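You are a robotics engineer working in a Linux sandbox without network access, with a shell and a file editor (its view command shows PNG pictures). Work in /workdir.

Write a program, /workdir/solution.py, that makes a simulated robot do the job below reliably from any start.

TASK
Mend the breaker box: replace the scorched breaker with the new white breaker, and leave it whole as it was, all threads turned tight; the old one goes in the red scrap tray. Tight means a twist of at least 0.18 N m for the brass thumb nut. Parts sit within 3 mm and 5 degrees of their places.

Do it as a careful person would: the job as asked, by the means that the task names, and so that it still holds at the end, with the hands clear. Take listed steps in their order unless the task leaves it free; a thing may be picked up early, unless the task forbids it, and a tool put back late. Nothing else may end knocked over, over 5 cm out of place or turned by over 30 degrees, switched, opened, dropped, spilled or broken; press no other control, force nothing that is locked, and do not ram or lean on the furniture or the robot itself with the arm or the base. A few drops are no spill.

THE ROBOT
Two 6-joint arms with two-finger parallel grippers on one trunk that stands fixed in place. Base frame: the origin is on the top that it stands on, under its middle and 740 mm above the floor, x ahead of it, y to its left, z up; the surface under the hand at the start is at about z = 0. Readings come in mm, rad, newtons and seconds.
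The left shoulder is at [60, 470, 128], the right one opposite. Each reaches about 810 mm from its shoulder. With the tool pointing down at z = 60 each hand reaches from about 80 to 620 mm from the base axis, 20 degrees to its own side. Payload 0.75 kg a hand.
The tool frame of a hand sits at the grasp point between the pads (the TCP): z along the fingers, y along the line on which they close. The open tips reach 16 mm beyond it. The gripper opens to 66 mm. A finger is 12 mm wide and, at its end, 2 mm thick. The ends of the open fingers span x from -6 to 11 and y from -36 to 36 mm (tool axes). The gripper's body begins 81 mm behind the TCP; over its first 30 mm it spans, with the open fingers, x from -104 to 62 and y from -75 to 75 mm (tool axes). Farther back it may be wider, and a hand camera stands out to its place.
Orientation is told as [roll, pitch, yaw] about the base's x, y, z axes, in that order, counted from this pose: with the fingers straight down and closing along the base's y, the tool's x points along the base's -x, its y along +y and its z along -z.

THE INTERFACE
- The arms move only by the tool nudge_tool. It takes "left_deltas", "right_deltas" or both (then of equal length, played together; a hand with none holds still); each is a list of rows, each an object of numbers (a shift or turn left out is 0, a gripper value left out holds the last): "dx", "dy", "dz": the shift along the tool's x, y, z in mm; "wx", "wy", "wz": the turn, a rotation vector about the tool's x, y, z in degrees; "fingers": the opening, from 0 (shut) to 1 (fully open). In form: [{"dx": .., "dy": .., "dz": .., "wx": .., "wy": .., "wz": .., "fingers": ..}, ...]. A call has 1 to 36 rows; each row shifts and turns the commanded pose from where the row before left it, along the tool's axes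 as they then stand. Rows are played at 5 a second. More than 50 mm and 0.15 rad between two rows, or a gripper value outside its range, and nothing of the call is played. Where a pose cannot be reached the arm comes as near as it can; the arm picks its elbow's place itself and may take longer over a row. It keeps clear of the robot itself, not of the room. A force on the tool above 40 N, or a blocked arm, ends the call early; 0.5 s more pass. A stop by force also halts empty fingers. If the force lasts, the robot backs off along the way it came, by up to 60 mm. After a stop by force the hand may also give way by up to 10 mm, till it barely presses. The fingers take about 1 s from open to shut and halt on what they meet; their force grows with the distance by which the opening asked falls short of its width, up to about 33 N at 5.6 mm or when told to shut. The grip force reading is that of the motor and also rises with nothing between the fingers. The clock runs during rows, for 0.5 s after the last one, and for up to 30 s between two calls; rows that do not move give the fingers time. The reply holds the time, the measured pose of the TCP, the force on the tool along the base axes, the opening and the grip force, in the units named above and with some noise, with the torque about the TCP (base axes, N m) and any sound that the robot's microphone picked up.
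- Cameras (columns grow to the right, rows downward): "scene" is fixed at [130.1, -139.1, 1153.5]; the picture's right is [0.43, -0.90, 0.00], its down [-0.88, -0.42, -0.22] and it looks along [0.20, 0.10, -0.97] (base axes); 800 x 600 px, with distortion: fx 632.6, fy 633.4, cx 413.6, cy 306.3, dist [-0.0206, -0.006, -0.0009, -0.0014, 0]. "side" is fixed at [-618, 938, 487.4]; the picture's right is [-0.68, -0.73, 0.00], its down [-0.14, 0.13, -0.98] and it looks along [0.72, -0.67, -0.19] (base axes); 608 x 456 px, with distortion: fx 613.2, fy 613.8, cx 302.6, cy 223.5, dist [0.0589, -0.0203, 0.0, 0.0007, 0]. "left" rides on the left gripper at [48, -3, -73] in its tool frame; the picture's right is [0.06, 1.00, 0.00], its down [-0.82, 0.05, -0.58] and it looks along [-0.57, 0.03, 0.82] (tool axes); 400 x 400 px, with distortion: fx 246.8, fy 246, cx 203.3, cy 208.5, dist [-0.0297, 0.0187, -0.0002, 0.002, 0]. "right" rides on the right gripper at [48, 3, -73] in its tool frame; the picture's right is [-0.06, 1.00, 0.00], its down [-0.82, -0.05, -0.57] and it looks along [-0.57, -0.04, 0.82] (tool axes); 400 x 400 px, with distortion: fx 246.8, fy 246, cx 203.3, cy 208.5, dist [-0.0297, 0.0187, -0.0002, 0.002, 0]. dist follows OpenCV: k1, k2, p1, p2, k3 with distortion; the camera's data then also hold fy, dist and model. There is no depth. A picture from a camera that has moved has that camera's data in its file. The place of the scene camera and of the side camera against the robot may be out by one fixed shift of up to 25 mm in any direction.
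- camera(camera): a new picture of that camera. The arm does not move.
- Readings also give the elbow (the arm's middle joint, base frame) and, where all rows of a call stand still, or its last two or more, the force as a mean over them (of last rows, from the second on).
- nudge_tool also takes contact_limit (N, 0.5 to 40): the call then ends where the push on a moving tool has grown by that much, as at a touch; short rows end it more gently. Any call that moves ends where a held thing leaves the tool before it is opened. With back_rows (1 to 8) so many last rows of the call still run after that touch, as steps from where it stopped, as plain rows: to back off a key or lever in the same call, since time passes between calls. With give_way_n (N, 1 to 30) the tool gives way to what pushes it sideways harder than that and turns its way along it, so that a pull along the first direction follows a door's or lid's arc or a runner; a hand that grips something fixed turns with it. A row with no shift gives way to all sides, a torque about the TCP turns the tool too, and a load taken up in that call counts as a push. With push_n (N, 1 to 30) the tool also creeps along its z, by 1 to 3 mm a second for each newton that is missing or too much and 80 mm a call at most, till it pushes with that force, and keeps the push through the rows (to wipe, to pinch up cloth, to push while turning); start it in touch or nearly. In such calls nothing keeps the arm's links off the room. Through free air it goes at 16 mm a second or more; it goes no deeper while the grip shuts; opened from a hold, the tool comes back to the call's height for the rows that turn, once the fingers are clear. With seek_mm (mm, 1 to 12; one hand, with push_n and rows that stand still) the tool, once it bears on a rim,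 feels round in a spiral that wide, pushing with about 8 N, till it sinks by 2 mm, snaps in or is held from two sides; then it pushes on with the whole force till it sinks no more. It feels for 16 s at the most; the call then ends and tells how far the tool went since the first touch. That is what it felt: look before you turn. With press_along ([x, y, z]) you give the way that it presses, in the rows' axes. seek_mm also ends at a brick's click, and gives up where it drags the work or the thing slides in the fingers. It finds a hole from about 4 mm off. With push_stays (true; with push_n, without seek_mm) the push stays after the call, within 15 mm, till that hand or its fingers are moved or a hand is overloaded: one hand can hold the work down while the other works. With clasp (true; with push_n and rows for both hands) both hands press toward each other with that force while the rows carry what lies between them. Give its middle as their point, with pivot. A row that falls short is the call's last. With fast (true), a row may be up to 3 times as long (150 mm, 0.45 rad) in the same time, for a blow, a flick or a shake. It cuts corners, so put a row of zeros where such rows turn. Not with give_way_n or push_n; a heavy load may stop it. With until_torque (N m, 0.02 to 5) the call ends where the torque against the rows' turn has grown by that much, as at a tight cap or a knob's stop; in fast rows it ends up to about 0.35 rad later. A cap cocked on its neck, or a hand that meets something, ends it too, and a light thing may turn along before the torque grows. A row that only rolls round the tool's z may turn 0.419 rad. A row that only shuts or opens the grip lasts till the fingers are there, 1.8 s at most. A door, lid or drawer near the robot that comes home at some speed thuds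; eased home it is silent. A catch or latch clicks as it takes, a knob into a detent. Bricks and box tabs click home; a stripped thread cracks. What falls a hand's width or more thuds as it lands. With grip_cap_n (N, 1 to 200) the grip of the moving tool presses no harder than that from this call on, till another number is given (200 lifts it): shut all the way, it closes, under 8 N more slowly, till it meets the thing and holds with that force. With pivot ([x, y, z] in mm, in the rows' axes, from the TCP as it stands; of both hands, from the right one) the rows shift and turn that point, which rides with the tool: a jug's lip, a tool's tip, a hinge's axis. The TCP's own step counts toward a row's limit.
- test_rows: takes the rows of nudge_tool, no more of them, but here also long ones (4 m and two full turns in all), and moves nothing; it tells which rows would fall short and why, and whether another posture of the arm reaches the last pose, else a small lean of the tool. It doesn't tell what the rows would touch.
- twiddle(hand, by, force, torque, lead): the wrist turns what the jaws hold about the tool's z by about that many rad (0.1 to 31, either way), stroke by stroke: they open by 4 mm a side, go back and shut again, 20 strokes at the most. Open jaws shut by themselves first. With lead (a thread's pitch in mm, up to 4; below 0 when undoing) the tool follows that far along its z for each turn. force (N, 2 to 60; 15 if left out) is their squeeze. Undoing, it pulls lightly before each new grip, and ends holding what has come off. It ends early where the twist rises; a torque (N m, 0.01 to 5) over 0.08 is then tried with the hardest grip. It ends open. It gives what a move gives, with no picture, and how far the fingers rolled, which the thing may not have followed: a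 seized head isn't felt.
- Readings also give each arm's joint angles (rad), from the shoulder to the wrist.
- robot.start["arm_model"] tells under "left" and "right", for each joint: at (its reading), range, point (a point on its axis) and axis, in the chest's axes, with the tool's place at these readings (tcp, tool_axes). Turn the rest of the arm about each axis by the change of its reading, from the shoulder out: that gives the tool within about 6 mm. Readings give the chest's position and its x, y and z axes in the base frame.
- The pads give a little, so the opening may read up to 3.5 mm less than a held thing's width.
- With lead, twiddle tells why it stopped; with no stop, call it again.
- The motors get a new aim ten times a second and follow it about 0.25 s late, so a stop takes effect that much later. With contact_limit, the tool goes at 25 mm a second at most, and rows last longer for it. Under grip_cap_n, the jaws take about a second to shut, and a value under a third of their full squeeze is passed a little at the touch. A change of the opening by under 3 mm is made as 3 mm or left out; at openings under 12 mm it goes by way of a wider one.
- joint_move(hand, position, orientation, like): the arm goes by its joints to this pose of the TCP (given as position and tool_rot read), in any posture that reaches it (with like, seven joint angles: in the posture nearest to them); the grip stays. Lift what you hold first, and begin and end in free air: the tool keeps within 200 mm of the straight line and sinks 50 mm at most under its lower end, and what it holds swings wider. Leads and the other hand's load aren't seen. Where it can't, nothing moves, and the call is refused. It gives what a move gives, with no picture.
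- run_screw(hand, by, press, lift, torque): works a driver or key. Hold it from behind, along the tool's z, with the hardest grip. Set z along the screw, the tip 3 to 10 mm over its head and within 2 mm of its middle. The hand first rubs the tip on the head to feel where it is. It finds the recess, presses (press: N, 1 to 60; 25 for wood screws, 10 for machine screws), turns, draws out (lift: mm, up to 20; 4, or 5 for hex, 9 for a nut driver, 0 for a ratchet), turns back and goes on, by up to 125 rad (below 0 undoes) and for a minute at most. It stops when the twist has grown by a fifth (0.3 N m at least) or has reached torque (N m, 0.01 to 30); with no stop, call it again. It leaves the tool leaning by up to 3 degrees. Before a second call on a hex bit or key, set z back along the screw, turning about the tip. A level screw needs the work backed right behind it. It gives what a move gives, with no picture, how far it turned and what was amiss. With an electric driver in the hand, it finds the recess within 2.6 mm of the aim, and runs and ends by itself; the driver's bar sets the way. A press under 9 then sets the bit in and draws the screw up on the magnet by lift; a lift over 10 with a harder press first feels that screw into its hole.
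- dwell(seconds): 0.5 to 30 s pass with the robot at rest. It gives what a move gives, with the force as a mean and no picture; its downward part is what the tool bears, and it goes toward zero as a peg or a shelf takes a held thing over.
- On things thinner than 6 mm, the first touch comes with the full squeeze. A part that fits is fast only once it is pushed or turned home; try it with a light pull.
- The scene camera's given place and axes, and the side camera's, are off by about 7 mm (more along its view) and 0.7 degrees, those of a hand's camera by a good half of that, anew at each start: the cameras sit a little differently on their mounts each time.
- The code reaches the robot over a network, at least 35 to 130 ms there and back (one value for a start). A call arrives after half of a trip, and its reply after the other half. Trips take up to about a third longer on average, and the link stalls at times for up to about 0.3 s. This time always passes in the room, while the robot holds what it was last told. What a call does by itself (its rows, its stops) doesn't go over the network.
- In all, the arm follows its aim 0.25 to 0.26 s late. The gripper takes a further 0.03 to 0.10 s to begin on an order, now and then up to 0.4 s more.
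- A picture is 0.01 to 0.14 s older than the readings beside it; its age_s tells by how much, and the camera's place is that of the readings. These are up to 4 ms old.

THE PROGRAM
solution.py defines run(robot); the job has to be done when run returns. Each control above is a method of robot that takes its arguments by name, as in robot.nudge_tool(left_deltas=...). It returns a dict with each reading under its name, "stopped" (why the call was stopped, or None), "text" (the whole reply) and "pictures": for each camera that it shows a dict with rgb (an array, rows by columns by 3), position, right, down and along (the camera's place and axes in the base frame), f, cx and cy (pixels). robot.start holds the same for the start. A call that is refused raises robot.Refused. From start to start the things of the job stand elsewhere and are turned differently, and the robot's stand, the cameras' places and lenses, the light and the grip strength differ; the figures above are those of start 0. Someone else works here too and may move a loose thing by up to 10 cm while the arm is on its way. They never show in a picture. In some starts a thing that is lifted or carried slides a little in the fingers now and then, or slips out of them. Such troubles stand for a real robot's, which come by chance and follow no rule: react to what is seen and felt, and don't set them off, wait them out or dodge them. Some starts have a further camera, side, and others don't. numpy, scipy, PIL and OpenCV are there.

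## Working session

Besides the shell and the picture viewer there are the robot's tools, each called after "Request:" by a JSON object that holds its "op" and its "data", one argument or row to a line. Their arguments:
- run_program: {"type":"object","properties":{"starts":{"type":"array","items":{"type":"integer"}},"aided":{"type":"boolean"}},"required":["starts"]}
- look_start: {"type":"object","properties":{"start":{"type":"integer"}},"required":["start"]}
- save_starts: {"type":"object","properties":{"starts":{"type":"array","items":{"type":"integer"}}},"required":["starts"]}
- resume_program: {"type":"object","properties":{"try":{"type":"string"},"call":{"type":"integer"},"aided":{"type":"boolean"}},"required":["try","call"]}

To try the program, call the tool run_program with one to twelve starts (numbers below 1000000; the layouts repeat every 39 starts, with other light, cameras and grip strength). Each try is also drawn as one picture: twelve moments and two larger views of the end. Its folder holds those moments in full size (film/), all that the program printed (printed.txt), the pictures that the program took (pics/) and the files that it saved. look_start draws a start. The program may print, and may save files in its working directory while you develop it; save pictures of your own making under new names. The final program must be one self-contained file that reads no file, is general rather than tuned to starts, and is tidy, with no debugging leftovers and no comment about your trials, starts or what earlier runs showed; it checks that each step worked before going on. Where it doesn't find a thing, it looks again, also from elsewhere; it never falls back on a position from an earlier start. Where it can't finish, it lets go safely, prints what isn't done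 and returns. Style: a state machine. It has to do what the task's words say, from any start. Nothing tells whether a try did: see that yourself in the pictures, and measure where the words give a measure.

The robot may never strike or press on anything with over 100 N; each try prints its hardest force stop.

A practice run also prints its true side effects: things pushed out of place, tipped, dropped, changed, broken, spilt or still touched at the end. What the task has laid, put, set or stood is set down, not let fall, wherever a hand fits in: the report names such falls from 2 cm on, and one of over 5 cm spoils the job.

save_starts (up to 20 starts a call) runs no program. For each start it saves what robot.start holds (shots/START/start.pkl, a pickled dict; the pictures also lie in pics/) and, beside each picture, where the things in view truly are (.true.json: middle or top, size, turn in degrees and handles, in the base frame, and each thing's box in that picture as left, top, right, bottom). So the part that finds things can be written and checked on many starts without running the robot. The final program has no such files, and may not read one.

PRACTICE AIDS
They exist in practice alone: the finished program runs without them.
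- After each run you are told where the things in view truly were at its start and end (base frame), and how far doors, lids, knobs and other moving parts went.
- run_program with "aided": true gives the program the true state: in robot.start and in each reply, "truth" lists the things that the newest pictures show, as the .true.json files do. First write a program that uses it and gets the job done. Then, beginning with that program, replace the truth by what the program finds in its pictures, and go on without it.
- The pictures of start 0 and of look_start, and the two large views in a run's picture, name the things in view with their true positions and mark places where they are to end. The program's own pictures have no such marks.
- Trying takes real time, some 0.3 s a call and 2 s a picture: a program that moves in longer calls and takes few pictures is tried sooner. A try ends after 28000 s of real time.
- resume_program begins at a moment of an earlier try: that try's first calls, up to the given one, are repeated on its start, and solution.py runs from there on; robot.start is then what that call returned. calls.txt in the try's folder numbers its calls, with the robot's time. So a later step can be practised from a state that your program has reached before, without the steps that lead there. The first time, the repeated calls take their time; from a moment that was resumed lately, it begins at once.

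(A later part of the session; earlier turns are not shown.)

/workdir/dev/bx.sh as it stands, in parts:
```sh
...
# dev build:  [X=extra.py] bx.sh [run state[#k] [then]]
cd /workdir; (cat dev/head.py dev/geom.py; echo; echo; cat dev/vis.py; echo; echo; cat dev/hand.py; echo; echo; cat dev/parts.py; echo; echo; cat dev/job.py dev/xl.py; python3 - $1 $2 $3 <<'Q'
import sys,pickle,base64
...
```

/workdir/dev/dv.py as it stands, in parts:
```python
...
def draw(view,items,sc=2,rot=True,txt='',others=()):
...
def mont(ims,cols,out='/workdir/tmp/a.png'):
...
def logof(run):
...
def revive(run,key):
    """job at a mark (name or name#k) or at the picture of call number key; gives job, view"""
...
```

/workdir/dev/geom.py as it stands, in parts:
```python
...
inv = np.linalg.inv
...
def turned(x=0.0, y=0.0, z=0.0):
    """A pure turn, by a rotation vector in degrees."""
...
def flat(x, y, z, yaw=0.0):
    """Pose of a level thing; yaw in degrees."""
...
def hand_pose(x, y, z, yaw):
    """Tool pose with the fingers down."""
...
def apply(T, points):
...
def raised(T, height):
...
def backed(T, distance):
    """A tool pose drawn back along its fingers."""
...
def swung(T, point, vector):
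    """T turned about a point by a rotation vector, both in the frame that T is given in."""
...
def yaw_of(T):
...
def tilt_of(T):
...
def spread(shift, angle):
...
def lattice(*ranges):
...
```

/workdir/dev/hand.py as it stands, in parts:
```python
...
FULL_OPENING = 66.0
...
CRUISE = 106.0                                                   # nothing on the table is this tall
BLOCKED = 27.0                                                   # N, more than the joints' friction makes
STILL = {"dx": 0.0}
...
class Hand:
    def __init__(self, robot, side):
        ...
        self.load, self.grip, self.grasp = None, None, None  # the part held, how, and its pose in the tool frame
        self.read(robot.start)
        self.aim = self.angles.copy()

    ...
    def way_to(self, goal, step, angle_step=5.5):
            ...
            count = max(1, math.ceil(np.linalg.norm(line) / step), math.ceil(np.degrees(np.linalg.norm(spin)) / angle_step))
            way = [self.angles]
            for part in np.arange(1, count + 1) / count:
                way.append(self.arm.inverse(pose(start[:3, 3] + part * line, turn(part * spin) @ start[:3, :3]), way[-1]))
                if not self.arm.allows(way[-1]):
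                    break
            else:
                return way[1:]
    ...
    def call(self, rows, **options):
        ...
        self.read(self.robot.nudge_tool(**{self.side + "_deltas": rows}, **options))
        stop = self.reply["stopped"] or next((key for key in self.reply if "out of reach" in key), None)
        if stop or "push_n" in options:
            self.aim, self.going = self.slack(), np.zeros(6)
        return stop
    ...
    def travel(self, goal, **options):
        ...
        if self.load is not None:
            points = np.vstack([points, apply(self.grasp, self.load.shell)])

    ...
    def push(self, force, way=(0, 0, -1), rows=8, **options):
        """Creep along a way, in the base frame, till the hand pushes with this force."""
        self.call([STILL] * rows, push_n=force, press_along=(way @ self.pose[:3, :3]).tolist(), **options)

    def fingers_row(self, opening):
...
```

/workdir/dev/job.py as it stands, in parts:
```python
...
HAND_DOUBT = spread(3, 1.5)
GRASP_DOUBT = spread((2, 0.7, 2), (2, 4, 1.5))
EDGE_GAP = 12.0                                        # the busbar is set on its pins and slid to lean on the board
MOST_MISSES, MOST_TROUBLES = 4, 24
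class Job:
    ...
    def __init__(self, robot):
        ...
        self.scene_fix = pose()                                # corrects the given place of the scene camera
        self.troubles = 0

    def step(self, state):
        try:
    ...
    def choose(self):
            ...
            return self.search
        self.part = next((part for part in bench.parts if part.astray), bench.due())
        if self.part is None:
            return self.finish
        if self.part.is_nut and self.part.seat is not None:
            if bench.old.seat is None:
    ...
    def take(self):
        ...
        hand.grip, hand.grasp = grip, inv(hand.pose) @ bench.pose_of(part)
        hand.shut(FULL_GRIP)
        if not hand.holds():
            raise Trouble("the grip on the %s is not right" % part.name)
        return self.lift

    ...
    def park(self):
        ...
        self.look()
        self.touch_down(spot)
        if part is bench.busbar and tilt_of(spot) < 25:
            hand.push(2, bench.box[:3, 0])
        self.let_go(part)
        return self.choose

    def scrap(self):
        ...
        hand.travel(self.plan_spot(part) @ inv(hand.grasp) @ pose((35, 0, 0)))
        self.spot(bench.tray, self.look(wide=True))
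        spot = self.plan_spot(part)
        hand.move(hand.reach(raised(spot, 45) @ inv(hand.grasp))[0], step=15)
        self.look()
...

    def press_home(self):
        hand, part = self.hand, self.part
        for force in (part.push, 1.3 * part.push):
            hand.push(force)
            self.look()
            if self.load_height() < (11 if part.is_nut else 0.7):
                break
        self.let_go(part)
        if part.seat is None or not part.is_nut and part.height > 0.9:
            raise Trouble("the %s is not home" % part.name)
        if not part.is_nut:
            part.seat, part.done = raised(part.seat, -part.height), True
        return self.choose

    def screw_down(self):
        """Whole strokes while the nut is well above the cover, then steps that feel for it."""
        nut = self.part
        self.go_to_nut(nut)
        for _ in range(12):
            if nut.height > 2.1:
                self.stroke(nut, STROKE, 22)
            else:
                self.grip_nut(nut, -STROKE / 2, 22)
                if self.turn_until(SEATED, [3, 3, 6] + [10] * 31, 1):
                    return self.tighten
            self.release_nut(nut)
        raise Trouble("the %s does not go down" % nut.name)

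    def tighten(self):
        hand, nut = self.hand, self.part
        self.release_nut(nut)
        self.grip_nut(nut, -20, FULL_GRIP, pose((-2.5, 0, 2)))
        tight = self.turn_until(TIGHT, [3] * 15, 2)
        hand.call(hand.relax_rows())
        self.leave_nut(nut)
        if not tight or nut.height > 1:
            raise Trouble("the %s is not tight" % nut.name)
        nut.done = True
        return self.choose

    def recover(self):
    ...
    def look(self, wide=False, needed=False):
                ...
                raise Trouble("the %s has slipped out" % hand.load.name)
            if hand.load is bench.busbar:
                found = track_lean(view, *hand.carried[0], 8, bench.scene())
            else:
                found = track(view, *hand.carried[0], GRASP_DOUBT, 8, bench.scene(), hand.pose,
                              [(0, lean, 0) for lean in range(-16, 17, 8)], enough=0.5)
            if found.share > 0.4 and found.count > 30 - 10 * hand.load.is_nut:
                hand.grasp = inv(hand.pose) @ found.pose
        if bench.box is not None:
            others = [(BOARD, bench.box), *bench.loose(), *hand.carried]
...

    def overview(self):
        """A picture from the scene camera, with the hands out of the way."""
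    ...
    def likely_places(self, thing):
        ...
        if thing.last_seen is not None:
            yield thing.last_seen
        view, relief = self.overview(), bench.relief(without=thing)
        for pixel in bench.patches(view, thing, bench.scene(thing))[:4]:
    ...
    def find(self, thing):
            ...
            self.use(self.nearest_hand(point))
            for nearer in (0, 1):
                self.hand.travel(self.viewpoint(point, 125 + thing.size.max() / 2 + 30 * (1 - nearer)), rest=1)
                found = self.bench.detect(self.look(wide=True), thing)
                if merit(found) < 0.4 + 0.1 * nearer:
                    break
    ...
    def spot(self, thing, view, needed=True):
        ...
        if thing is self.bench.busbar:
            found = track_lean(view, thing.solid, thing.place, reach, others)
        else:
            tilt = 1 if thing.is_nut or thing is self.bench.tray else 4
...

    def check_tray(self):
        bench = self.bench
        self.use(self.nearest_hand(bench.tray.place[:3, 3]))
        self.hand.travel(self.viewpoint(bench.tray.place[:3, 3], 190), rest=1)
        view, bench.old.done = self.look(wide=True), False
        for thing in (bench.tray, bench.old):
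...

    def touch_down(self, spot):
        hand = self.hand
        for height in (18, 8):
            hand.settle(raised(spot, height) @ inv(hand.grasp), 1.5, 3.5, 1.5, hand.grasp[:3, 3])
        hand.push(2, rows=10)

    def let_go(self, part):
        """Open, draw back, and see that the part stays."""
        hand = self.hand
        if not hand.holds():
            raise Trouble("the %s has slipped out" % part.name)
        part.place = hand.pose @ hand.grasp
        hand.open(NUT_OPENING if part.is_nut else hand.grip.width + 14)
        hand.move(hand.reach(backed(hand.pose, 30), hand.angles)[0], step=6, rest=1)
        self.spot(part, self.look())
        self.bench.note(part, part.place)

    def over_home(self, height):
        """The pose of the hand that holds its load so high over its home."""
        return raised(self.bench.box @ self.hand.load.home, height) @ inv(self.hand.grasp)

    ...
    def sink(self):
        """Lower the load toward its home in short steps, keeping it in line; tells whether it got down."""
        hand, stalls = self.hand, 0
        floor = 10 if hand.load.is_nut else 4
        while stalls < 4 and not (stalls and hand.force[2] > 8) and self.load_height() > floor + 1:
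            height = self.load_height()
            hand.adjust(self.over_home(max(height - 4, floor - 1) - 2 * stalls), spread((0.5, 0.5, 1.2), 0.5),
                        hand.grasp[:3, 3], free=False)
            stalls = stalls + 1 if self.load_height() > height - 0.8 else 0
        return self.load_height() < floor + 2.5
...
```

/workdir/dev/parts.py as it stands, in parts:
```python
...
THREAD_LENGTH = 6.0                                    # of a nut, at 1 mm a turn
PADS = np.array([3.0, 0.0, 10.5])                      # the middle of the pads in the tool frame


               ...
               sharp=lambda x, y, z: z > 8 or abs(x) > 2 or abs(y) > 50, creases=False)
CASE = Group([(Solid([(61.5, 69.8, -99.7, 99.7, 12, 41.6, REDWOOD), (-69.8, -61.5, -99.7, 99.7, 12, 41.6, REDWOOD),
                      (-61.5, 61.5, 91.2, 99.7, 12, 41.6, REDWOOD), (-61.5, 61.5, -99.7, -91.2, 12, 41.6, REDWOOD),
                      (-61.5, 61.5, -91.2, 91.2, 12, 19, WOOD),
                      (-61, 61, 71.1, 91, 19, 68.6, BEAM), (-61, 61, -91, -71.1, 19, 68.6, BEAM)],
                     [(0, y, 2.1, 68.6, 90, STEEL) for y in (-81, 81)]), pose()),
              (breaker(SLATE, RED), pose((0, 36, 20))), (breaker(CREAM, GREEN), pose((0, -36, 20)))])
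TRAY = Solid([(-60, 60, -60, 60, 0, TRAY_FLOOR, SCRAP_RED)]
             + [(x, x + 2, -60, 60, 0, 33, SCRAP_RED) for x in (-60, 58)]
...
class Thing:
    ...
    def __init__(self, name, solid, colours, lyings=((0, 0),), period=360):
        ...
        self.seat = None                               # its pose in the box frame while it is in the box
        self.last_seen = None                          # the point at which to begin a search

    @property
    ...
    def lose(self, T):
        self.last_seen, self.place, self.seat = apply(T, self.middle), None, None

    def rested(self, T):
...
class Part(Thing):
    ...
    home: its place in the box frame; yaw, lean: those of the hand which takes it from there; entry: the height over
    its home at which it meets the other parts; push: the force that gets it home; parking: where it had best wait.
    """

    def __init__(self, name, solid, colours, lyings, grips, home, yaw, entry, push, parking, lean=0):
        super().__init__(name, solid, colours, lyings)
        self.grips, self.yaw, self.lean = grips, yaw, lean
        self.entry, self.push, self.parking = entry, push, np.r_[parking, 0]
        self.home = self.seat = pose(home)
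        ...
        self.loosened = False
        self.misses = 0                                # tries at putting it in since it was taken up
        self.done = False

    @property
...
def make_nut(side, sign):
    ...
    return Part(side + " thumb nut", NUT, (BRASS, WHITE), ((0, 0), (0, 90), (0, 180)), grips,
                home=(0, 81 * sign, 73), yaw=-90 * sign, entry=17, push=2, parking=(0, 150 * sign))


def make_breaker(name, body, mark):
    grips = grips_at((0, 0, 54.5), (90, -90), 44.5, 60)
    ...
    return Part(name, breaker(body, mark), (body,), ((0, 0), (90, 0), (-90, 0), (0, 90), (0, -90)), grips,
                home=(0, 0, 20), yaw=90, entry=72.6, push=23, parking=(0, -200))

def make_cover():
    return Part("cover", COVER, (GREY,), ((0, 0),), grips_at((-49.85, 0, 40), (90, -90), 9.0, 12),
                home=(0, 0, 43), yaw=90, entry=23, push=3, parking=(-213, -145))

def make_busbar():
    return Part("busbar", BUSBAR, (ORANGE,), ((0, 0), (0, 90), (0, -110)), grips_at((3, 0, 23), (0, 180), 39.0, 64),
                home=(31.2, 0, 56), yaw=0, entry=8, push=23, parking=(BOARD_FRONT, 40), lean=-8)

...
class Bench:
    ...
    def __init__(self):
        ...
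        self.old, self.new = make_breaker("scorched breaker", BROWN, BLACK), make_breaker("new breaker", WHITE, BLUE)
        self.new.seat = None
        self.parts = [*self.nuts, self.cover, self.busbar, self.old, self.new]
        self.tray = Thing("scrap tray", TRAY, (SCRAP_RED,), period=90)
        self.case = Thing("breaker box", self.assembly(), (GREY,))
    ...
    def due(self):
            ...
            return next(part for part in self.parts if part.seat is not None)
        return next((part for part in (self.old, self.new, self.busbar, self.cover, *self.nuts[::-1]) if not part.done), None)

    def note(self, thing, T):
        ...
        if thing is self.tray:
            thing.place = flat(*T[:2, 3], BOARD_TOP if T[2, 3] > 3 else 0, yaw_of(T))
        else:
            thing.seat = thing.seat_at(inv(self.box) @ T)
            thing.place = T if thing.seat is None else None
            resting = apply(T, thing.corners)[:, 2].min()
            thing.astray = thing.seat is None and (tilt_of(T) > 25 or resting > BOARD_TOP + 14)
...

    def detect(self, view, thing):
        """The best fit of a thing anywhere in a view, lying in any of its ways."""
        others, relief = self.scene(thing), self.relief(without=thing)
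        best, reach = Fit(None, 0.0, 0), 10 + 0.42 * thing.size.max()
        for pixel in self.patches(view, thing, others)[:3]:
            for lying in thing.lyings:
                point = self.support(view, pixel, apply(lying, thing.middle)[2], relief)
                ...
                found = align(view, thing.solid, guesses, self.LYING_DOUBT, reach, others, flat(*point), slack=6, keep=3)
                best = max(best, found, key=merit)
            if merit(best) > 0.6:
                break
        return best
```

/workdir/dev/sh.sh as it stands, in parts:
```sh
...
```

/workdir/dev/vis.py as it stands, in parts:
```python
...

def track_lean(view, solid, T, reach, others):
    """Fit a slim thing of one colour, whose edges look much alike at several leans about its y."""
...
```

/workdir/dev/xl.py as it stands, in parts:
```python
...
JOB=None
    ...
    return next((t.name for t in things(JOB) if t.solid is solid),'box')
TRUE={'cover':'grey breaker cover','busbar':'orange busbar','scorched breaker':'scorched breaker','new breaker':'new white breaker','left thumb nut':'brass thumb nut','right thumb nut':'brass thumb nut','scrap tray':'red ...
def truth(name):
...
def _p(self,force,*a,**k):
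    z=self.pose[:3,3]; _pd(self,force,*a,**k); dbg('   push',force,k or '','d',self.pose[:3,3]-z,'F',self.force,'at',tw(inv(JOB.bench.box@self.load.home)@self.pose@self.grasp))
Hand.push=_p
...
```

```bash
cd /workdir; cat > tmp/s1.py <<'E'
exec(open('/workdir/dev/dv.py').read())
TRUE={'cover':'grey breaker cover','busbar':'orange busbar','scorched breaker':'scorched breaker','new breaker':'new white breaker','left thumb nut':'brass thumb nut','right thumb nut':'brass thumb nut'}
B=Bench(); by={p.name:p for p in B.parts}
for run in sys.argv[1:]:
    log,marks=logof(run); cur=None; out=[]
    for i,l in enumerate(log):
        if 'snap' not in l: continue
        side=l['kw']['camera']; h=pickle.loads(l['snap'])[1][side]
        if h['load'] is None: cur=None; continue
        T=pose(h['reading'][:3,3]+h['shift'],h['tilt']@h['reading'][:3,:3]); p=by[h['load']]
        t=[x for x in l['rep'].get('truth',[]) if x['name']==TRUE[h['load']]]
        if not t: continue
        t=min(t,key=lambda x:np.linalg.norm(np.array(x['centre'])-T[:3,3]))
        mine=T@h['grasp']; d=apply(inv(T),t['centre'])-apply(h['grasp'],p.middle)
        if cur!=h['load']: cur=h['load']; out.append([cur.split()[0]])
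        out[-1].append((i,d[2],t['tilt'],tilt_of(mine),apply(inv(T),t['centre'])[2]))
    for o in out:
        a=np.array(o[1:])
        if np.abs(a[:,1]).max()>4.5 or np.abs(a[:,2]-a[:,3]).max()>5 or np.ptp(a[:,4])>5:
            print(run[4:],o[0],' '.join('%d:%.0f/%d/%d'%(x[0],x[4],x[2],x[3]) for x in a[:9]))
E
python3 tmp/s1.py $(ls runs | grep "^021\|^019\|^020")
```

```text
start1 busbar 227:26/0/0
start1 scorched 44:28/0/0 46:26/3/3 48:35/1/0
start1 busbar 126:18/7/5 128:15/10/0 130:18/4/1 135:16/12/0 139:19/5/0 142:17/5/0 157:16/0/2
start1 left 433:11/1/2 435:12/3/0 437:9/5/0 439:9/8/0 447:10/9/1 452:10/9/0 464:10/6/0
start11 new 556:29/0/0 558:36/3/1 560:35/0/0 561:35/0/0 564:35/1/0 569:35/0/0 595:35/0/0
start11 cover 707:28/1/2 709:28/4/4 711:28/1/1 714:28/0/0 717:29/0/0 727:26/8/0 741:28/11/1 743:26/1/0 749:26/1/0
start12 cover 193:25/0/0 195:34/2/0 197:33/3/0
start12 scorched 250:40/1/0 252:43/4/2 254:39/3/0
start12 new 285:27/1/1 287:29/4/1 289:33/0/0 292:33/1/0 294:33/0/0 301:33/0/0 327:32/0/0
start12 busbar 347:19/8/9 349:22/3/1 351:18/1/0 360:17/3/0 366:17/4/1 368:16/0/0 374:17/1/1 376:17/2/0 383:16/2/1
start12 busbar 417:19/5/6 419:16/19/2 421:21/1/0 431:17/3/1 437:16/1/0 439:15/1/0 448:16/1/0 450:16/2/0 458:16/1/1
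start12 busbar 494:16/21/22 496:21/3/0 498:18/1/0 509:17/4/1 511:16/1/0 520:16/3/2 522:16/1/0 528:16/1/1 530:16/1/0
start12 busbar 565:19/7/8 567:27/6/0 569:23/1/0 581:22/9/2 583:22/1/0 590:19/6/0 595:21/4/1 597:22/1/0 606:18/13/0
start15 busbar 219:20/0/0 221:18/7/6 223:23/4/6
start15 left 666:11/0/1 668:10/2/0 670:9/4/0 672:9/6/0 675:8/7/0 686:9/7/0 701:9/6/0
start33 left 111:12/0/0 113:12/1/0 115:18/2/0
start33 new 364:29/0/0 366:30/1/0 368:30/1/0 371:34/2/0 375:34/1/0 385:34/1/0 429:34/0/2
start33 left 774:12/1/1 776:13/4/2 778:14/6/0 781:13/7/0 786:14/8/0 791:14/8/0 801:13/0/2
start9 cover 189:31/1/0 191:33/2/1 193:32/3/0
start9 busbar 215:19/0/0 217:17/6/6 219:23/3/5
start9 scorched 244:30/0/0 246:34/4/2 248:29/1/0
start9 busbar 328:19/7/9 330:25/5/1 332:20/1/0 335:22/2/0 339:22/3/0 349:25/1/0 359:24/0/1 361:19/0/2
```

```bash
cd /workdir; cat > tmp/s2.py <<'E'
exec(open('/workdir/dev/dv.py').read())
import re
for run in sys.argv[1:]:
    log,marks=logof(run); base=marks[0][1]
    for line in open('runs/%s/dbg.txt'%run):
        m=re.match(r'\s+(\d+) ([a-z ]+) ([\d.]+) (\d+) \[(.*?)\]',line)
        if not m or m.group(2)=='box': continue
        l=log[int(m.group(1))-base]
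        if 'snap' not in l: continue
        h=pickle.loads(l['snap'])[1][l['kw']['camera']]
        if h['load'] is None or h['load'].split()[-1]!=m.group(2).split()[-1]: continue
        v=np.array(m.group(5).split(),float)
        if np.abs(v[:3]).max()>3 or np.abs(v[3:]).max()>3.5: print(run[4:],m.group(1),h['load'],m.group(3),m.group(4),v)
E
python3 tmp/s2.py $(ls runs | grep "^021\|^020") | head -70; dev/sh.sh 021_start15 660 700 | grep -v box
```

```text
start1 226 busbar 0.72 100 [ 0.3 -0.2 -3.3  0.9 -0.2  0.3]
start1 337 busbar 0.49 82 [-0.4  2.3 -2.7 -0.1 11.8 -1.1]
start1 339 busbar 0.76 94 [  0.8  -1.5   3.5  -0.  -13.9   0.7]
start1 341 busbar 0.56 93 [-2.8  0.8 -2.5 -0.1 16.6 -0.9]
start1 346 busbar 0.79 97 [  1.9  -0.8   3.2  -0.  -16.5   0.9]
start1 648 left thumb nut 0.63 38 [ 1.1  0.  -0.5 -0.  -3.7  0. ]
start10 504 right thumb nut 0.62 37 [-0.7 -0.2  1.2 -0.1 -3.9 -0.1]
start11 558 new breaker 0.73 179 [-0.3 -0.1  7.1 -0.1  0.6  0.2]
start11 727 cover 0.57 74 [ 0.4  0.3 -0.2  2.3 -3.6 -0.4]
start11 741 cover 0.67 101 [  1.3   0.5  -1.2   0.2 -11.7   0.1]
start11 777 cover 0.59 92 [ 1.4 -0.4 -0.1 -0.7 -5.6  0.5]
start11 817 cover 0.79 131 [  2.7  -0.1  -1.2  -1.  -10.5   0.9]
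start12 110 left thumb nut 0.64 39 [-0.8 -0.1  3.2 -0.7 -2.5 -0. ]
start12 195 cover 0.77 70 [ 0.1 -0.4  5.2 -0.7  0.1  0.5]
start12 252 scorched breaker 0.40 83 [ 1.7 -1.2  4.6  1.  -0.4 -1.7]
start12 417 busbar 0.89 87 [  3.9   0.4   0.3  -0.1 -23.7  -0.1]
start12 419 busbar 0.94 59 [-3.5  0.3  1.1 -0.2 23.  -0. ]
start12 465 busbar 0.88 86 [  3.8  -0.5   1.   -0.6 -24.9  -0.2]
start12 567 busbar 0.88 59 [ 1.5 -0.7 -4.8  0.5 -3.4 -0.3]
start12 581 busbar 0.76 52 [-2.5 -1.5  1.1 -2.   6.5  0.8]
start12 590 busbar 0.75 50 [-0.8 -2.7  3.2 -2.3  0.2  2.1]
start12 595 busbar 0.93 66 [-0.3  2.7 -3.2  1.3  2.6 -2.6]
start12 606 busbar 0.55 44 [ 0.   2.3 -4.1 -1.4  4.9  3.8]
start12 614 busbar 0.77 53 [-5.5 -3.9  5.8 -1.9  9.4 -1.3]
start12 620 busbar 0.63 43 [  7.3  -6.2   2.3   0.8 -17.1  -2. ]
start15 172 right thumb nut 0.73 44 [-0.4 -0.1  0.9 -0.1 -3.6 -0. ]
start15 362 busbar 0.68 19 [ 0.8  1.1  1.6 -0.3 -4.8 -0.2]
start15 482 right thumb nut 0.64 30 [  1.2  -0.1   2.    0.1 -16.4  -0.1]
start16 238 busbar 0.62 43 [ 0.8  0.3 -0.  -0.7 -3.9 -0.3]
start33 371 new breaker 0.78 187 [ 0.2  0.1  4.1  0.3 -0.5  0. ]
start33 603 right thumb nut 0.65 30 [  2.3   0.1   1.3   0.3 -17.8   0. ]
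start38 254 busbar 0.83 86 [  4.    0.3   0.2  -0.1 -24.2  -0. ]
start38 638 busbar 0.77 36 [-3.4  1.5  2.6  0.3  3.4  0.2]
start38 650 busbar 0.75 47 [ 3.9 -1.9 -0.6 -0.2 -6.1  0.6]
start38 670 busbar 0.67 20 [ 2.   0.2 -0.1 -0.6 -4.7 -0.6]
start8 338 busbar 0.48 30 [  5.5  -0.6  -0.3  -0.2 -12.   -0.3]
start9 189 cover 0.70 79 [ 2.5 -0.6  6.  -1.1 -1.5 -0. ]
start9 335 busbar 0.75 51 [ 0.5  2.2 -0.7 -0.1 -4.2 -0.1]
start9 349 busbar 0.68 26 [-0.9  0.1 -1.   0.4  4.4  0.4]
start9 361 busbar 0.61 14 [-0.1 -2.2  3.3 -0.8 -2.2  1.7]
== lift:left 664 t 882.4
 666 left thumb nut 0.72 41 [-0.7 0.1 -0.2 -0.9 -0.1 0. ]
 true [([313.0, 104.0, 44.0], -11.0, 0), ([317.0, -127.0, 81.0], -5.0, 0)]
== insert:left 666 t 884.3
 668 left thumb nut 0.57 33 [0.4 -0.1 -0.3 -0.8 -1. -0. ]
 670 left thumb nut 0.63 36 [0.6 -0.1 -0.3 -0.5 -2. -0. ]
 672 left thumb nut 0.57 33 [0.6 0.2 -0.4 0.4 -2. 0.1]
 675 left thumb nut 0.66 38 [0.1 0. 0. 0.4 -0.2 0. ]
 settle 10 [-0.2 -0.6 -0.3 0.4 0.4 -0.1]
 686 left thumb nut 0.64 37 [-0.2 0.1 0.2 0.2 0.1 0. ]
 sink True 11 [0. 0. 22.7 -0.3 -0.2 0.1] [0.6 -1.1 9.1 -0.8 -0.6 0.1] [-5.4 8. 6.4]
 true [([318.0, 34.0, 91.0], -11.0, 7), ([317.0, -127.0, 81.0], -5.0, 0)]
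== press_home:left 699 t 910.2
 push 2 d [0.1 0.1 -3.2] F [-5.6 8.6 5.4] at [0.6 -1. 5.9 -0.6 -0.5 0.1]
 701 left thumb nut 0.71 40 [0.7 -0. 0. 0.1 -0.5 -0. ]
 704 left thumb nut 0.65 49 [-0.1 0.5 0.6 0. -0.2 0. ]
 true [([318.0, 35.0, 87.0], -15.0, 0), ([317.0, -127.0, 81.0], -5.0, 0)]
```

```bash
cd /workdir; for f in vis hand parts job xl; do cp dev/$f.py dev/old/${f}_021.py; done; cat > tmp/e1.py <<'E'
exec(open('/workdir/dev/sub.py').read())
# ---- vis
redef('vis.py','track','''
def track(view, solid, T, doubt, reach, others=(), pivot=None, turns=((0, 0, 0),), drops=(0,), enough=0.7):
    """Fit a solid near T; if too small a share of it fits, also try it turned, dropped and slid by up to reach mm."""
    near = fit(view, solid, T, doubt, others, pivot)
    if near.share > enough:
        return near
    about = T if pivot is None else pivot
    guesses = [raised(about @ turned(*each) @ inv(about) @ T, -drop) for each in turns for drop in drops]
    far = align(view, solid, guesses, doubt, reach, others, pivot, keep=1 + len(drops))
    return far if merit(far) > merit(near) + 0.06 else near
''','')
redef('vis.py','track_lean','''
def track_lean(view, solid, T, reach, others, leans=(), drops=(0,)):
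    """Fit a slim thing of one colour; its edges look much alike at other leans about its y, so these must fit far better."""
    keyed, middle, doubt, fits = KeyedView(view, solid.colours[0]), pose(solid.points.mean(0)), spread(3, (2, 8, 3)), []
    for lean in (0, *leans):
        about = T @ middle @ turned(y=lean)
        rough = align(keyed, solid, [raised(about @ inv(middle), -drop) for drop in drops], doubt, reach, others, about).pose
        fits.append(fit(view, solid, rough, doubt, others, rough @ middle, (3, 2)))
    best = max(fits, key=lambda found: found.share * (found.count > 30))
    return best if best.share > fits[0].share + 0.14 else fits[0]
''','')
# ---- hand
sub('hand.py',[
('''BLOCKED = 27.0 ''','''SLIDE = 15.0                                                     # how far a load may slide down in the fingers
BLOCKED = 27.0 '''),
('''        self.read(robot.start)
''','''        self.upright = None                                  # the z of that part in the tool frame as it was taken
        self.catches_opened = 0                              # pops heard, less snaps
        self.read(robot.start)
'''),
('''        stop = self.reply["stopped"] or next((key for key in self.reply if "out of reach" in key), None)
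        if stop or "push_n" in options:
''','''        heard = self.reply.get("heard") or ""
        self.catches_opened += heard.count("pop") - heard.count("snap")
        stop = self.reply["stopped"] or next((key for key in self.reply if "out of reach" in key), None)
        if stop:
'''),
('''apply(self.grasp, self.load.shell)])''','''apply(self.grasp, self.load.shell) + (0, 0, SLIDE)])'''),
('''        way = [self.angles]
        for height in np.arange(lack(self.pose), 0, -20)[::-1]:
            way.append(self.reach(raised(self.pose, height), way[-1])[1])
        end = self.reach(raised(goal, lack(goal)))[1]
        for angles in np.linspace(way[-1], end, math.ceil(np.abs((end - way[-1]) / JOINT_PACE).max()) + 1)[1:]:
''','''        for tries in itertools.count():
            if lack(self.pose) < 5:
                break
            if tries > 3:
                raise Trouble("the %s hand does not rise" % self.side)
            heights = np.arange(lack(self.pose) + 2, 0, -20)[::-1]
            self.follow([self.reach(raised(self.pose, height), self.angles)[1] for height in heights])
        way, end = [], self.reach(raised(goal, lack(goal)))[1]
        for angles in np.linspace(self.angles, end, math.ceil(np.abs((end - self.angles) / JOINT_PACE).max()) + 2)[1:]:
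'''),
('''        """Creep along a way, in the base frame, till the hand pushes with this force."""
        self.call([STILL] * rows, push_n=force, press_along=(way @ self.pose[:3, :3]).tolist(), **options)
''','''        """Creep along a way, in the base frame, till the hand pushes with this force; the aim then leads by 1 mm a newton."""
        if not self.call([STILL] * rows, push_n=force, press_along=(way @ self.pose[:3, :3]).tolist(), **options):
            aim, slack = self.arm.forward(self.aim)[0], self.arm.forward(self.slack())[0]
            crept = np.multiply(way, 3 + force - (aim - slack)[:3, 3] @ way)
            self.aim, self.going = self.arm.inverse(pose(crept) @ aim, self.aim), np.zeros(6)
'''),
])
# ---- parts
sub('parts.py',[
('''CASE = Group([(Solid([(61.5, 69.8, -99.7, 99.7, 12, 41.6, REDWOOD), (-69.8, -61.5, -99.7, 99.7, 12, 41.6, REDWOOD),
                      (-61.5, 61.5, 91.2, 99.7, 12, 41.6, REDWOOD), (-61.5, 61.5, -99.7, -91.2, 12, 41.6, REDWOOD),
                      (-61.5, 61.5, -91.2, 91.2, 12, 19, WOOD),
                      (-61, 61, 71.1, 91, 19, 68.6, BEAM), (-61, 61, -91, -71.1, 19, 68.6, BEAM)],
                     [(0, y, 2.1, 68.6, 90, STEEL) for y in (-81, 81)]), pose()),
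              (breaker(SLATE, RED), pose((0, 36, 20))), (breaker(CREAM, GREEN), pose((0, -36, 20)))])
''','''CASE = Solid([(61.5, 69.8, -99.7, 99.7, 12, 41.6, REDWOOD), (-69.8, -61.5, -99.7, 99.7, 12, 41.6, REDWOOD),
              (-61.5, 61.5, 91.2, 99.7, 12, 41.6, REDWOOD), (-61.5, 61.5, -99.7, -91.2, 12, 41.6, REDWOOD),
              (-61.5, 61.5, -91.2, 91.2, 12, 19, WOOD),
              (-61, 61, 71.1, 91, 19, 68.6, BEAM), (-61, 61, -91, -71.1, 19, 68.6, BEAM)],
             [(0, y, 2.1, 68.6, 90, STEEL) for y in (-81, 81)])
'''),
('''        self.last_seen = None                          # the point at which to begin a search
''','''        self.last_seen = None                          # its pose when it was lost
        self.done = False
'''),
('''        self.last_seen, self.place, self.seat = apply(T, self.middle), None, None
''','''        self.last_seen, self.place, self.seat, self.done = T, None, None, False
'''),
('''    its home at which it meets the other parts; push: the force that gets it home; parking: where it had best wait.
    """

    def __init__(self, name, solid, colours, lyings, grips, home, yaw, entry, push, parking, lean=0):''',
'''    its home at which it meets the other parts; parking: where it had best wait; catch: if it snaps in, the point on its
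    top at which to press it.
    """

    def __init__(self, name, solid, colours, lyings, grips, home, yaw, entry, parking, lean=0, catch=None):'''),
('''self.entry, self.push, self.parking = entry, push, np.r_[parking, 0]''','''self.entry, self.parking, self.catch = entry, np.r_[parking, 0], catch'''),
('''since it was taken up
        self.done = False
''','''since it was taken up
'''),
('entry=17, push=2,','entry=17,'),
('def make_breaker(name, body, mark):','def make_breaker(name, body, mark, y=0):'),
('home=(0, 0, 20), yaw=90, entry=72.6, push=23, parking=(0, -200))','home=(0, y, 20), yaw=90, entry=72.6, parking=(0, -200), catch=(8, 0, 66.2))'),
('entry=23, push=3,','entry=23,'),
('''    return Part("busbar", BUSBAR, (ORANGE,), ((0, 0), (0, 90), (0, -110)), grips_at((3, 0, 23), (0, 180), 39.0, 64),
                home=(31.2, 0, 56), yaw=0, entry=8, push=23, parking=(BOARD_FRONT, 40), lean=-8)''',
'''    grips = grips_at((3, 0, 23), (0,), 39.0, 64) + grips_at((3, 0, 23), (180,), 39.0, 64, False)
    return Part("busbar", BUSBAR, (ORANGE,), ((0, 0), (0, 90), (0, -110)), grips,
                home=(31.2, 0, 56), yaw=0, entry=8, parking=(BOARD_FRONT, 40), lean=-8, catch=(2.6, 0, 27.3))'''),
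('''        self.new.seat = None
        self.parts = [*self.nuts, self.cover, self.busbar, self.old, self.new]
''','''        self.neighbours = [make_breaker("main switch", SLATE, RED, 36), make_breaker("lighting breaker", CREAM, GREEN, -36)]
        self.parts = [*self.nuts, self.cover, self.busbar, self.old, self.new, *self.neighbours]
        self.new.seat = None
        for part in self.neighbours:
            part.done = True
'''),
('''        return next((part for part in (self.old, self.new, self.busbar, self.cover, *self.nuts[::-1]) if not part.done), None)
''','''        order = (self.old, *self.neighbours, self.new, self.busbar, self.cover, *self.nuts[::-1])
        return next((part for part in order if not part.done), None)

    def empty_catches(self):
        """How many catches have no part in them: the new breaker and the scorched one share theirs."""
        return sum(part.seat is None for part in self.parts if part.catch) - 1
'''),
('''            thing.place = flat(*T[:2, 3], BOARD_TOP if T[2, 3] > 3 else 0, yaw_of(T))
''','''            thing.place = flat(*T[:2, 3], Relief([(BOARD, self.box)]).at(T[None, :3, 3])[0], yaw_of(T))
'''),
('''            thing.place = T if thing.seat is None else None
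''','''            thing.place, thing.done = (T, False) if thing.seat is None else (None, thing.done)
'''),
('''    def detect(self, view, thing):
        """The best fit of a thing anywhere in a view, lying in any of its ways."""
        others, relief = self.scene(thing), self.relief(without=thing)
        best, reach = Fit(None, 0.0, 0), 10 + 0.42 * thing.size.max()
        for pixel in self.patches(view, thing, others)[:3]:
''','''    def detect_fallen(self, view, thing, others, relief):
        """The best fit of a part that has sunk straight down from where it was lost: into its home, or onto what is below."""
        home, last, middle = self.box @ thing.home, thing.last_seen, apply(thing.last_seen, thing.middle)
        guesses = [swung(last, middle, np.radians(each)) for each in lattice(*[range(-30, 31, 15)] * 2, (-12, 0, 12))]
        guesses = [raised(T, -relief.room(apply(T, thing.solid.points))) for T in guesses]
        fits = [align(view, thing.solid, guesses, self.LYING_DOUBT, 30, others, pose(middle * (1, 1, 0.5)), slack=8, keep=4)]
        if np.linalg.norm((home - last)[:2, 3]) < 40:
            fits.append(track(view, thing.solid, home, spread((1, 1, 4), 1.5), 4, others, drops=(0, -6, -12)))
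        return max(fits, key=merit)

    def detect(self, view, thing):
        """The best fit of a thing anywhere in a view, lying in any of its ways."""
        others, relief = self.scene(thing), self.relief(without=thing)
        best, reach = Fit(None, 0.0, 0), 10 + 0.42 * thing.size.max()
        if thing in self.parts and thing.last_seen is not None:
            best = self.detect_fallen(view, thing, others, relief)
        for pixel in self.patches(view, thing, others)[:3]:
            if merit(best) > 0.6:
                break
'''),
('''                best = max(best, found, key=merit)
            if merit(best) > 0.6:
                break
''','''                best = max(best, found, key=merit)
'''),
])
# ---- job
sub('job.py',[
('''GRASP_DOUBT = spread((2, 0.7, 2), (2, 4, 1.5))
''','''GRASP_DOUBT, KNOCKED_DOUBT = spread((2, 0.7, 3), 1.5), spread((2, 0.7, 3), (2, 4, 1.5))
BUSBAR_LEANS = (-14, 14, -28, 28)
'''),
('''        self.troubles = 0

''','''        self.false_pops = 0                                    # heard, with no part found loose
        self.troubles = 0

    @property
    def slack_catches(self):
        """How many of the parts in the box are not fast, going by the sounds of the catches."""
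        return sum(hand.catches_opened for hand in self.hands.values()) - self.false_pops - self.bench.empty_catches()

'''),
('''        if self.part is None:
            return self.finish
''','''        if self.slack_catches > 0 and bench.old.done:
            return self.fasten
        if self.part is None:
            return self.finish
'''),
('''        hand.shut(FULL_GRIP)
        if not hand.holds():
            raise Trouble("the grip on the %s is not right" % part.name)
        return self.lift''','''        hand.upright = hand.grasp[:3, 2]
        hand.shut(FULL_GRIP)
        if not hand.holds():
            raise Trouble("the grip on the %s is not right" % part.name)
        return self.lift'''),
('''            hand.push(2, bench.box[:3, 0])
        self.let_go(part)
''','''            hand.push(2, bench.box[:3, 0])
        self.let_go(part)
        self.confirm(part)
'''),
('''        self.spot(bench.tray, self.look(wide=True))
        spot''','''        self.spot(bench.tray, self.look(wide=True))
        bench.note(bench.tray, bench.tray.place)
        spot'''),
('''            yield thing.last_seen
''','''            yield apply(thing.last_seen, thing.middle)
'''),
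('''            for nearer in (0, 1):
                self.hand.travel(self.viewpoint(point, 125 + thing.size.max() / 2 + 30 * (1 - nearer)), rest=1)
''','''            for nearer in (0, 1):
                self.hand.travel(self.viewpoint(point, 125 + thing.size.max() / 2 + 30 * (1 - nearer)))
                self.hand.open(FULL_OPENING)
'''),
('''            found = track_lean(view, thing.solid, thing.place, reach, others)
''','''            found = track_lean(view, thing.solid, thing.place, reach, others, BUSBAR_LEANS if thing.last_seen is not None else ())
'''),
('''            if hand.load is bench.busbar:
                found = track_lean(view, *hand.carried[0], 8, bench.scene())
            else:
                found = track(view, *hand.carried[0], GRASP_DOUBT, 8, bench.scene(), hand.pose,
                              [(0, lean, 0) for lean in range(-16, 17, 8)], enough=0.5)
            if found.share > 0.4 and found.count > 30 - 10 * hand.load.is_nut:
                hand.grasp = inv(hand.pose) @ found.pose
''','''            self.follow_load(view)
'''),
('''    def overview(self):''','''    def follow_load(self, view):
        """Correct how the load lies in the hand.  It may slide down at any time, but it takes a knock to turn it."""
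        hand, part, others = self.hand, self.hand.load, self.bench.scene()
        knocked, drops = part.misses > 1, (0, 5, 10, 15)
        T = hand.pose @ (hand.grasp if knocked else swung(hand.grasp, PADS, np.cross(hand.grasp[:3, 2], hand.upright)))
        if part is self.bench.busbar:
            found = track_lean(view, part.solid, T, 8, others, BUSBAR_LEANS if knocked else (), drops)
        else:
            turns = [(0, lean, 0) for lean in (range(-16, 17, 8) if knocked else (0,))]
            found = track(view, part.solid, T, KNOCKED_DOUBT if knocked else GRASP_DOUBT, 6, others,
                          hand.pose @ pose(PADS), turns, drops, enough=0.6)
        if found.share > 0.4 and found.count > 30 - 10 * part.is_nut:
            hand.grasp = inv(hand.pose) @ found.pose

    def overview(self):'''),
('''    def check_tray(self):''','''    def confirm(self, part):
        """See that a part stays as it was left."""
        self.spot(part, self.look())
        self.bench.note(part, part.place)

    def check_tray(self):'''),
('''        self.hand.travel(self.viewpoint(bench.tray.place[:3, 3], 190), rest=1)
''','''        self.hand.travel(self.viewpoint(bench.tray.place[:3, 3], 190))
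        self.hand.open(FULL_OPENING)
'''),
('''        hand, stalls = self.hand, 0
        floor = 10 if hand.load.is_nut else 4
        while stalls < 4 and not (stalls and hand.force[2] > 8) and self.load_height() > floor + 1:
            height = self.load_height()
            hand.adjust(self.over_home(max(height - 4, floor - 1) - 2 * stalls), spread((0.5, 0.5, 1.2), 0.5),
                        hand.grasp[:3, 3], free=False)
''','''        hand, stalls, lead, looked = self.hand, 0, np.zeros(3), self.load_height()
        floor = 10 if hand.load.is_nut else 4
        while stalls < 4 and not (stalls and hand.force[2] > 8) and self.load_height() > floor + 1:
            if self.load_height() < looked - 28:
                self.look()
                looked = self.load_height()
            height = self.load_height()
            off = hand.miss(self.over_home(height), hand.grasp[:3, 3])[:3]
            lead = np.clip(0.85 * lead + 0.7 * (off - np.clip(off, -0.9, 0.9)), -4, 4)
            hand.adjust(pose(lead) @ self.over_home(max(height - 4, floor - 1) - 2 * stalls), spread((0.5, 0.5, 1.2), 0.5),
                        hand.grasp[:3, 3], free=False)
'''),
])
redef('job.py','press_home','''
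    def press_home(self):
        hand, part = self.hand, self.part
        caught = part.catch is not None and self.press(slack_catches=-1)
        if part.catch is None:
            hand.push(2 if part.is_nut else 4, rows=12)
        if not caught and not part.is_nut:
            self.look()
            if self.load_height() > 2.5:
                raise Trouble("the %s does not go home" % part.name)
        self.let_go(part)
        if caught or part.is_nut:
            part.place, part.seat, part.done = None, raised(part.home, THREAD_LENGTH * part.is_nut), caught
            return self.choose
        self.confirm(part)
        if part.seat is None or part.height > 0.9:
            raise Trouble("the %s is not home" % part.name)
        part.seat, part.done = raised(part.seat, -part.height), True
        return self.choose

    def fasten(self):
        """A catch has opened that should be shut: see that the breakers are in line, and press each part that has one."""
        bench, covered = self.bench, self.bench.cover.seat is not None
        for part in (*bench.neighbours, bench.new, bench.busbar):
            if part.seat is None or covered and part is bench.busbar:
                continue
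            self.use(self.own_hand(part))
            hand, goal = self.hand, bench.pose_of(part) @ hand_pose(*part.catch, 90) @ pose(-TIPS)
            hand.travel(backed(goal, 50))
            hand.open(FULL_OPENING)
            view = self.look(wide=True, needed=True)
            if not covered and part is not bench.busbar:
                part.place, part.seat = bench.pose_of(part), None
                self.spot(part, view)
                bench.note(part, part.place)
                if part.seat is None:
                    return self.choose
            hand.open(0)
            hand.move(backed(goal, 12), step=8)
            self.look()
            hand.settle(backed(goal, 8), 1.0, 2.5, 1.5, TIPS)
            hand.push(2, rows=10)
            caught = self.press(slack_catches=0)
            hand.move(backed(goal, 30), step=6)
            part.seat, part.done = part.home, True
            if caught:
                return self.choose
        self.false_pops += self.slack_catches
        return self.choose
''')
redef('job.py','touch_down','''
    def touch_down(self, spot):
        hand = self.hand
        hand.settle(raised(spot, 20) @ inv(hand.grasp), 1.5, 3.5, 1.5, hand.grasp[:3, 3])
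        hand.move(raised(spot, 8) @ inv(hand.grasp), step=4, free=False)
        for _ in range(4):
            height = hand.pose[2, 3]
            hand.push(2, rows=10)
            if hand.pose[2, 3] > height - 13:
                return
        raise Trouble("the %s does not come to rest" % hand.load.name)

    def press(self, slack_catches):
        """Push harder and harder, till a catch snaps and leaves so many slack, and ease off; tells whether it did."""
        for force in (10, 16, 23, 30):
            if self.slack_catches > slack_catches:
                self.hand.push(force)
        self.hand.push(1)
        return self.slack_catches <= slack_catches
''')
redef('job.py','let_go','''
    def let_go(self, part):
        """Open and draw back."""
        hand = self.hand
        if not hand.holds():
            raise Trouble("the %s has slipped out" % part.name)
        part.place, part.last_seen = hand.pose @ hand.grasp, None
        hand.call(hand.relax_rows())
        hand.open(NUT_OPENING if part.is_nut else hand.grip.width + 14)
        hand.move(hand.reach(backed(hand.pose, 30), hand.angles)[0], step=6, rest=1)
''')
sub('parts.py',[('''PADS = np.array([3.0, 0.0, 10.5])                      # the middle of the pads in the tool frame
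''','''PADS, TIPS = np.array([[3, 0, 10.5], [3.5, 0, 16]])    # the middle of the pads and of the fingertips in the tool frame
''')])
sub('xl.py',[("'at',tw(inv(JOB.bench.box@self.load.home)@self.pose@self.grasp))","'at',self.load and tw(inv(JOB.bench.box@self.load.home)@self.pose@self.grasp))"),
("'scrap tray':'red scrap tray'}","'scrap tray':'red scrap tray','main switch':'grey main switch','lighting breaker':'cream lighting breaker'}")])
E
python3 tmp/e1.py && dev/bx.sh && sed -n '/^def track(/,$p' dev/vis.py
```

```text
def track(view, solid, T, doubt, reach, others=(), pivot=None, turns=((0, 0, 0),), drops=(0,), enough=0.7):
    """Fit a solid near T; if too small a share of it fits, also try it turned, dropped and slid by up to reach mm."""
    near = fit(view, solid, T, doubt, others, pivot)
    if near.share > enough:
        return near
    about = T if pivot is None else pivot
    guesses = [raised(about @ turned(*each) @ inv(about) @ T, -drop) for each in turns for drop in drops]
    far = align(view, solid, guesses, doubt, reach, others, pivot, keep=1 + len(drops))
    return far if merit(far) > merit(near) + 0.06 else near


def track_lean(view, solid, T, reach, others, leans=(), drops=(0,)):
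    """Fit a slim thing of one colour; its edges look much alike at other leans about its y, so these must fit far better."""
    keyed, middle, doubt, fits = KeyedView(view, solid.colours[0]), pose(solid.points.mean(0)), spread(3, (2, 8, 3)), []
    for lean in (0, *leans):
        about = T @ middle @ turned(y=lean)
        rough = align(keyed, solid, [raised(about @ inv(middle), -drop) for drop in drops], doubt, reach, others, about).pose
        fits.append(fit(view, solid, rough, doubt, others, rough @ middle, (3, 2)))
    best = max(fits, key=lambda found: found.share * (found.count > 30))
    return best if best.share > fits[0].share + 0.14 else fits[0]
```

```bash
cd /workdir; python3 - <<'E'
exec(open('/workdir/dev/sub.py').read())
sub('job.py',[('''        self.part = next((part for part in bench.parts if part.astray), bench.due())
        if self.slack_catches > 0 and bench.old.done:
            return self.fasten
''','''        self.part = next((part for part in bench.parts if part.astray), None)
        if self.part is not None:
            return self.take
        if self.slack_catches > 0 and bench.old.done:
            return self.fasten
        self.part = bench.due()
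''')])
E
cat > tmp/t1.py <<'E'
exec(open('/workdir/dev/dv.py').read())
def held(run,n):
    j,v=revive(run,n); h=j.hand; h.upright=h.grasp[:3,2]; g=h.grasp.copy(); t0=time.time(); h.load.misses=min(h.load.misses,1); j.follow_load(v); print(run,n,h.load.name,tw(h.grasp@inv(g)),'%.1fs'%(time.time()-t0))
    return draw(v,h.carried,1.2,txt='%s %d'%(run,n),others=j.bench.scene())
ims=[held(*a) for a in (('021_start12',250),('021_start38',254),('020_start1',337),('021_start9',219),('021_start9',330),('021_start15',223),('021_start15',482),('021_start11',558))]
mont(ims,4)
for run,key,name in (('021_start8','search:busbar','busbar'),('021_start9','search:busbar','busbar'),('021_start13','search:busbar','busbar'),('021_start14','search:busbar','busbar'),('021_start16','search:busbar','busbar'),('021_start11','search:cover','cover')):
    log,marks=logof(run); n0=[m for m in marks if m[0]==key][0][1]; n=next(i for i in range(n0,n0+9) if 'snap' in log[i])
    j,v=revive(run,n); v=j.look(wide=True); p=getattr(j.bench,name); T=j.bench.box@p.home; p.last_seen=pose(p.last_seen-apply(T,p.middle))@T
    t0=time.time(); f=j.bench.detect(v,p); print(run,n,'%.2f %d merit %.2f'%(f.share,f.count,merit(f)),tw(inv(T)@f.pose),'%.1fs'%(time.time()-t0))
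E
python3 tmp/t1.py
```

```text
021_start12 250 scorched breaker [ 0.7 -0.1 13.4 -0.8  0.9  0.5] 0.8s
021_start38 254 busbar [ 0.6  0.3 -0.2  0.4 -1.7  0.1] 0.3s
020_start1 337 busbar [-1.1  0.8 -0.1  0.2  2.3  0.4] 0.3s
021_start9 219 busbar [ 0.7  0.8 -0.2  1.  -2.1  0.2] 0.3s
021_start9 330 busbar [ 1.  -0.2  1.6 -0.1 -2.8  0.4] 0.3s
021_start15 223 busbar [ 0.5  0.6 -0.2  0.8 -1.8  0.2] 0.3s
021_start15 482 right thumb nut [0. 0. 0. 0. 0. 0.] 0.4s
021_start11 558 new breaker [-0.3 -0.1  7.1 -0.1  0.6  0.1] 0.1s
021_start8 362 0.82 73 merit 0.61 [-0.3  0.3  1.4  0.   0.1  0.3] 2.1s
021_start9 369 0.78 73 merit 0.58 [-1.9 -2.2 14.4 -8.8 -2.7 -1.1] 2.1s
021_start13 376 0.83 75 merit 0.62 [-0.3 -0.   1.5 -0.1  0.1 -0.1] 1.8s
021_start14 411 0.87 100 merit 0.70 [ -0.9  -3.3  15.  -10.7  -6.8  -1.2] 1.8s
021_start16 397 0.82 66 merit 0.60 [-0.5 -0.1  1.2  0.1  0.5 -0.2] 2.5s
021_start11 194 0.93 327 merit 0.86 [-2.1  0.4 -0.5 -0.   0.5 -0.5] 4.1s
```

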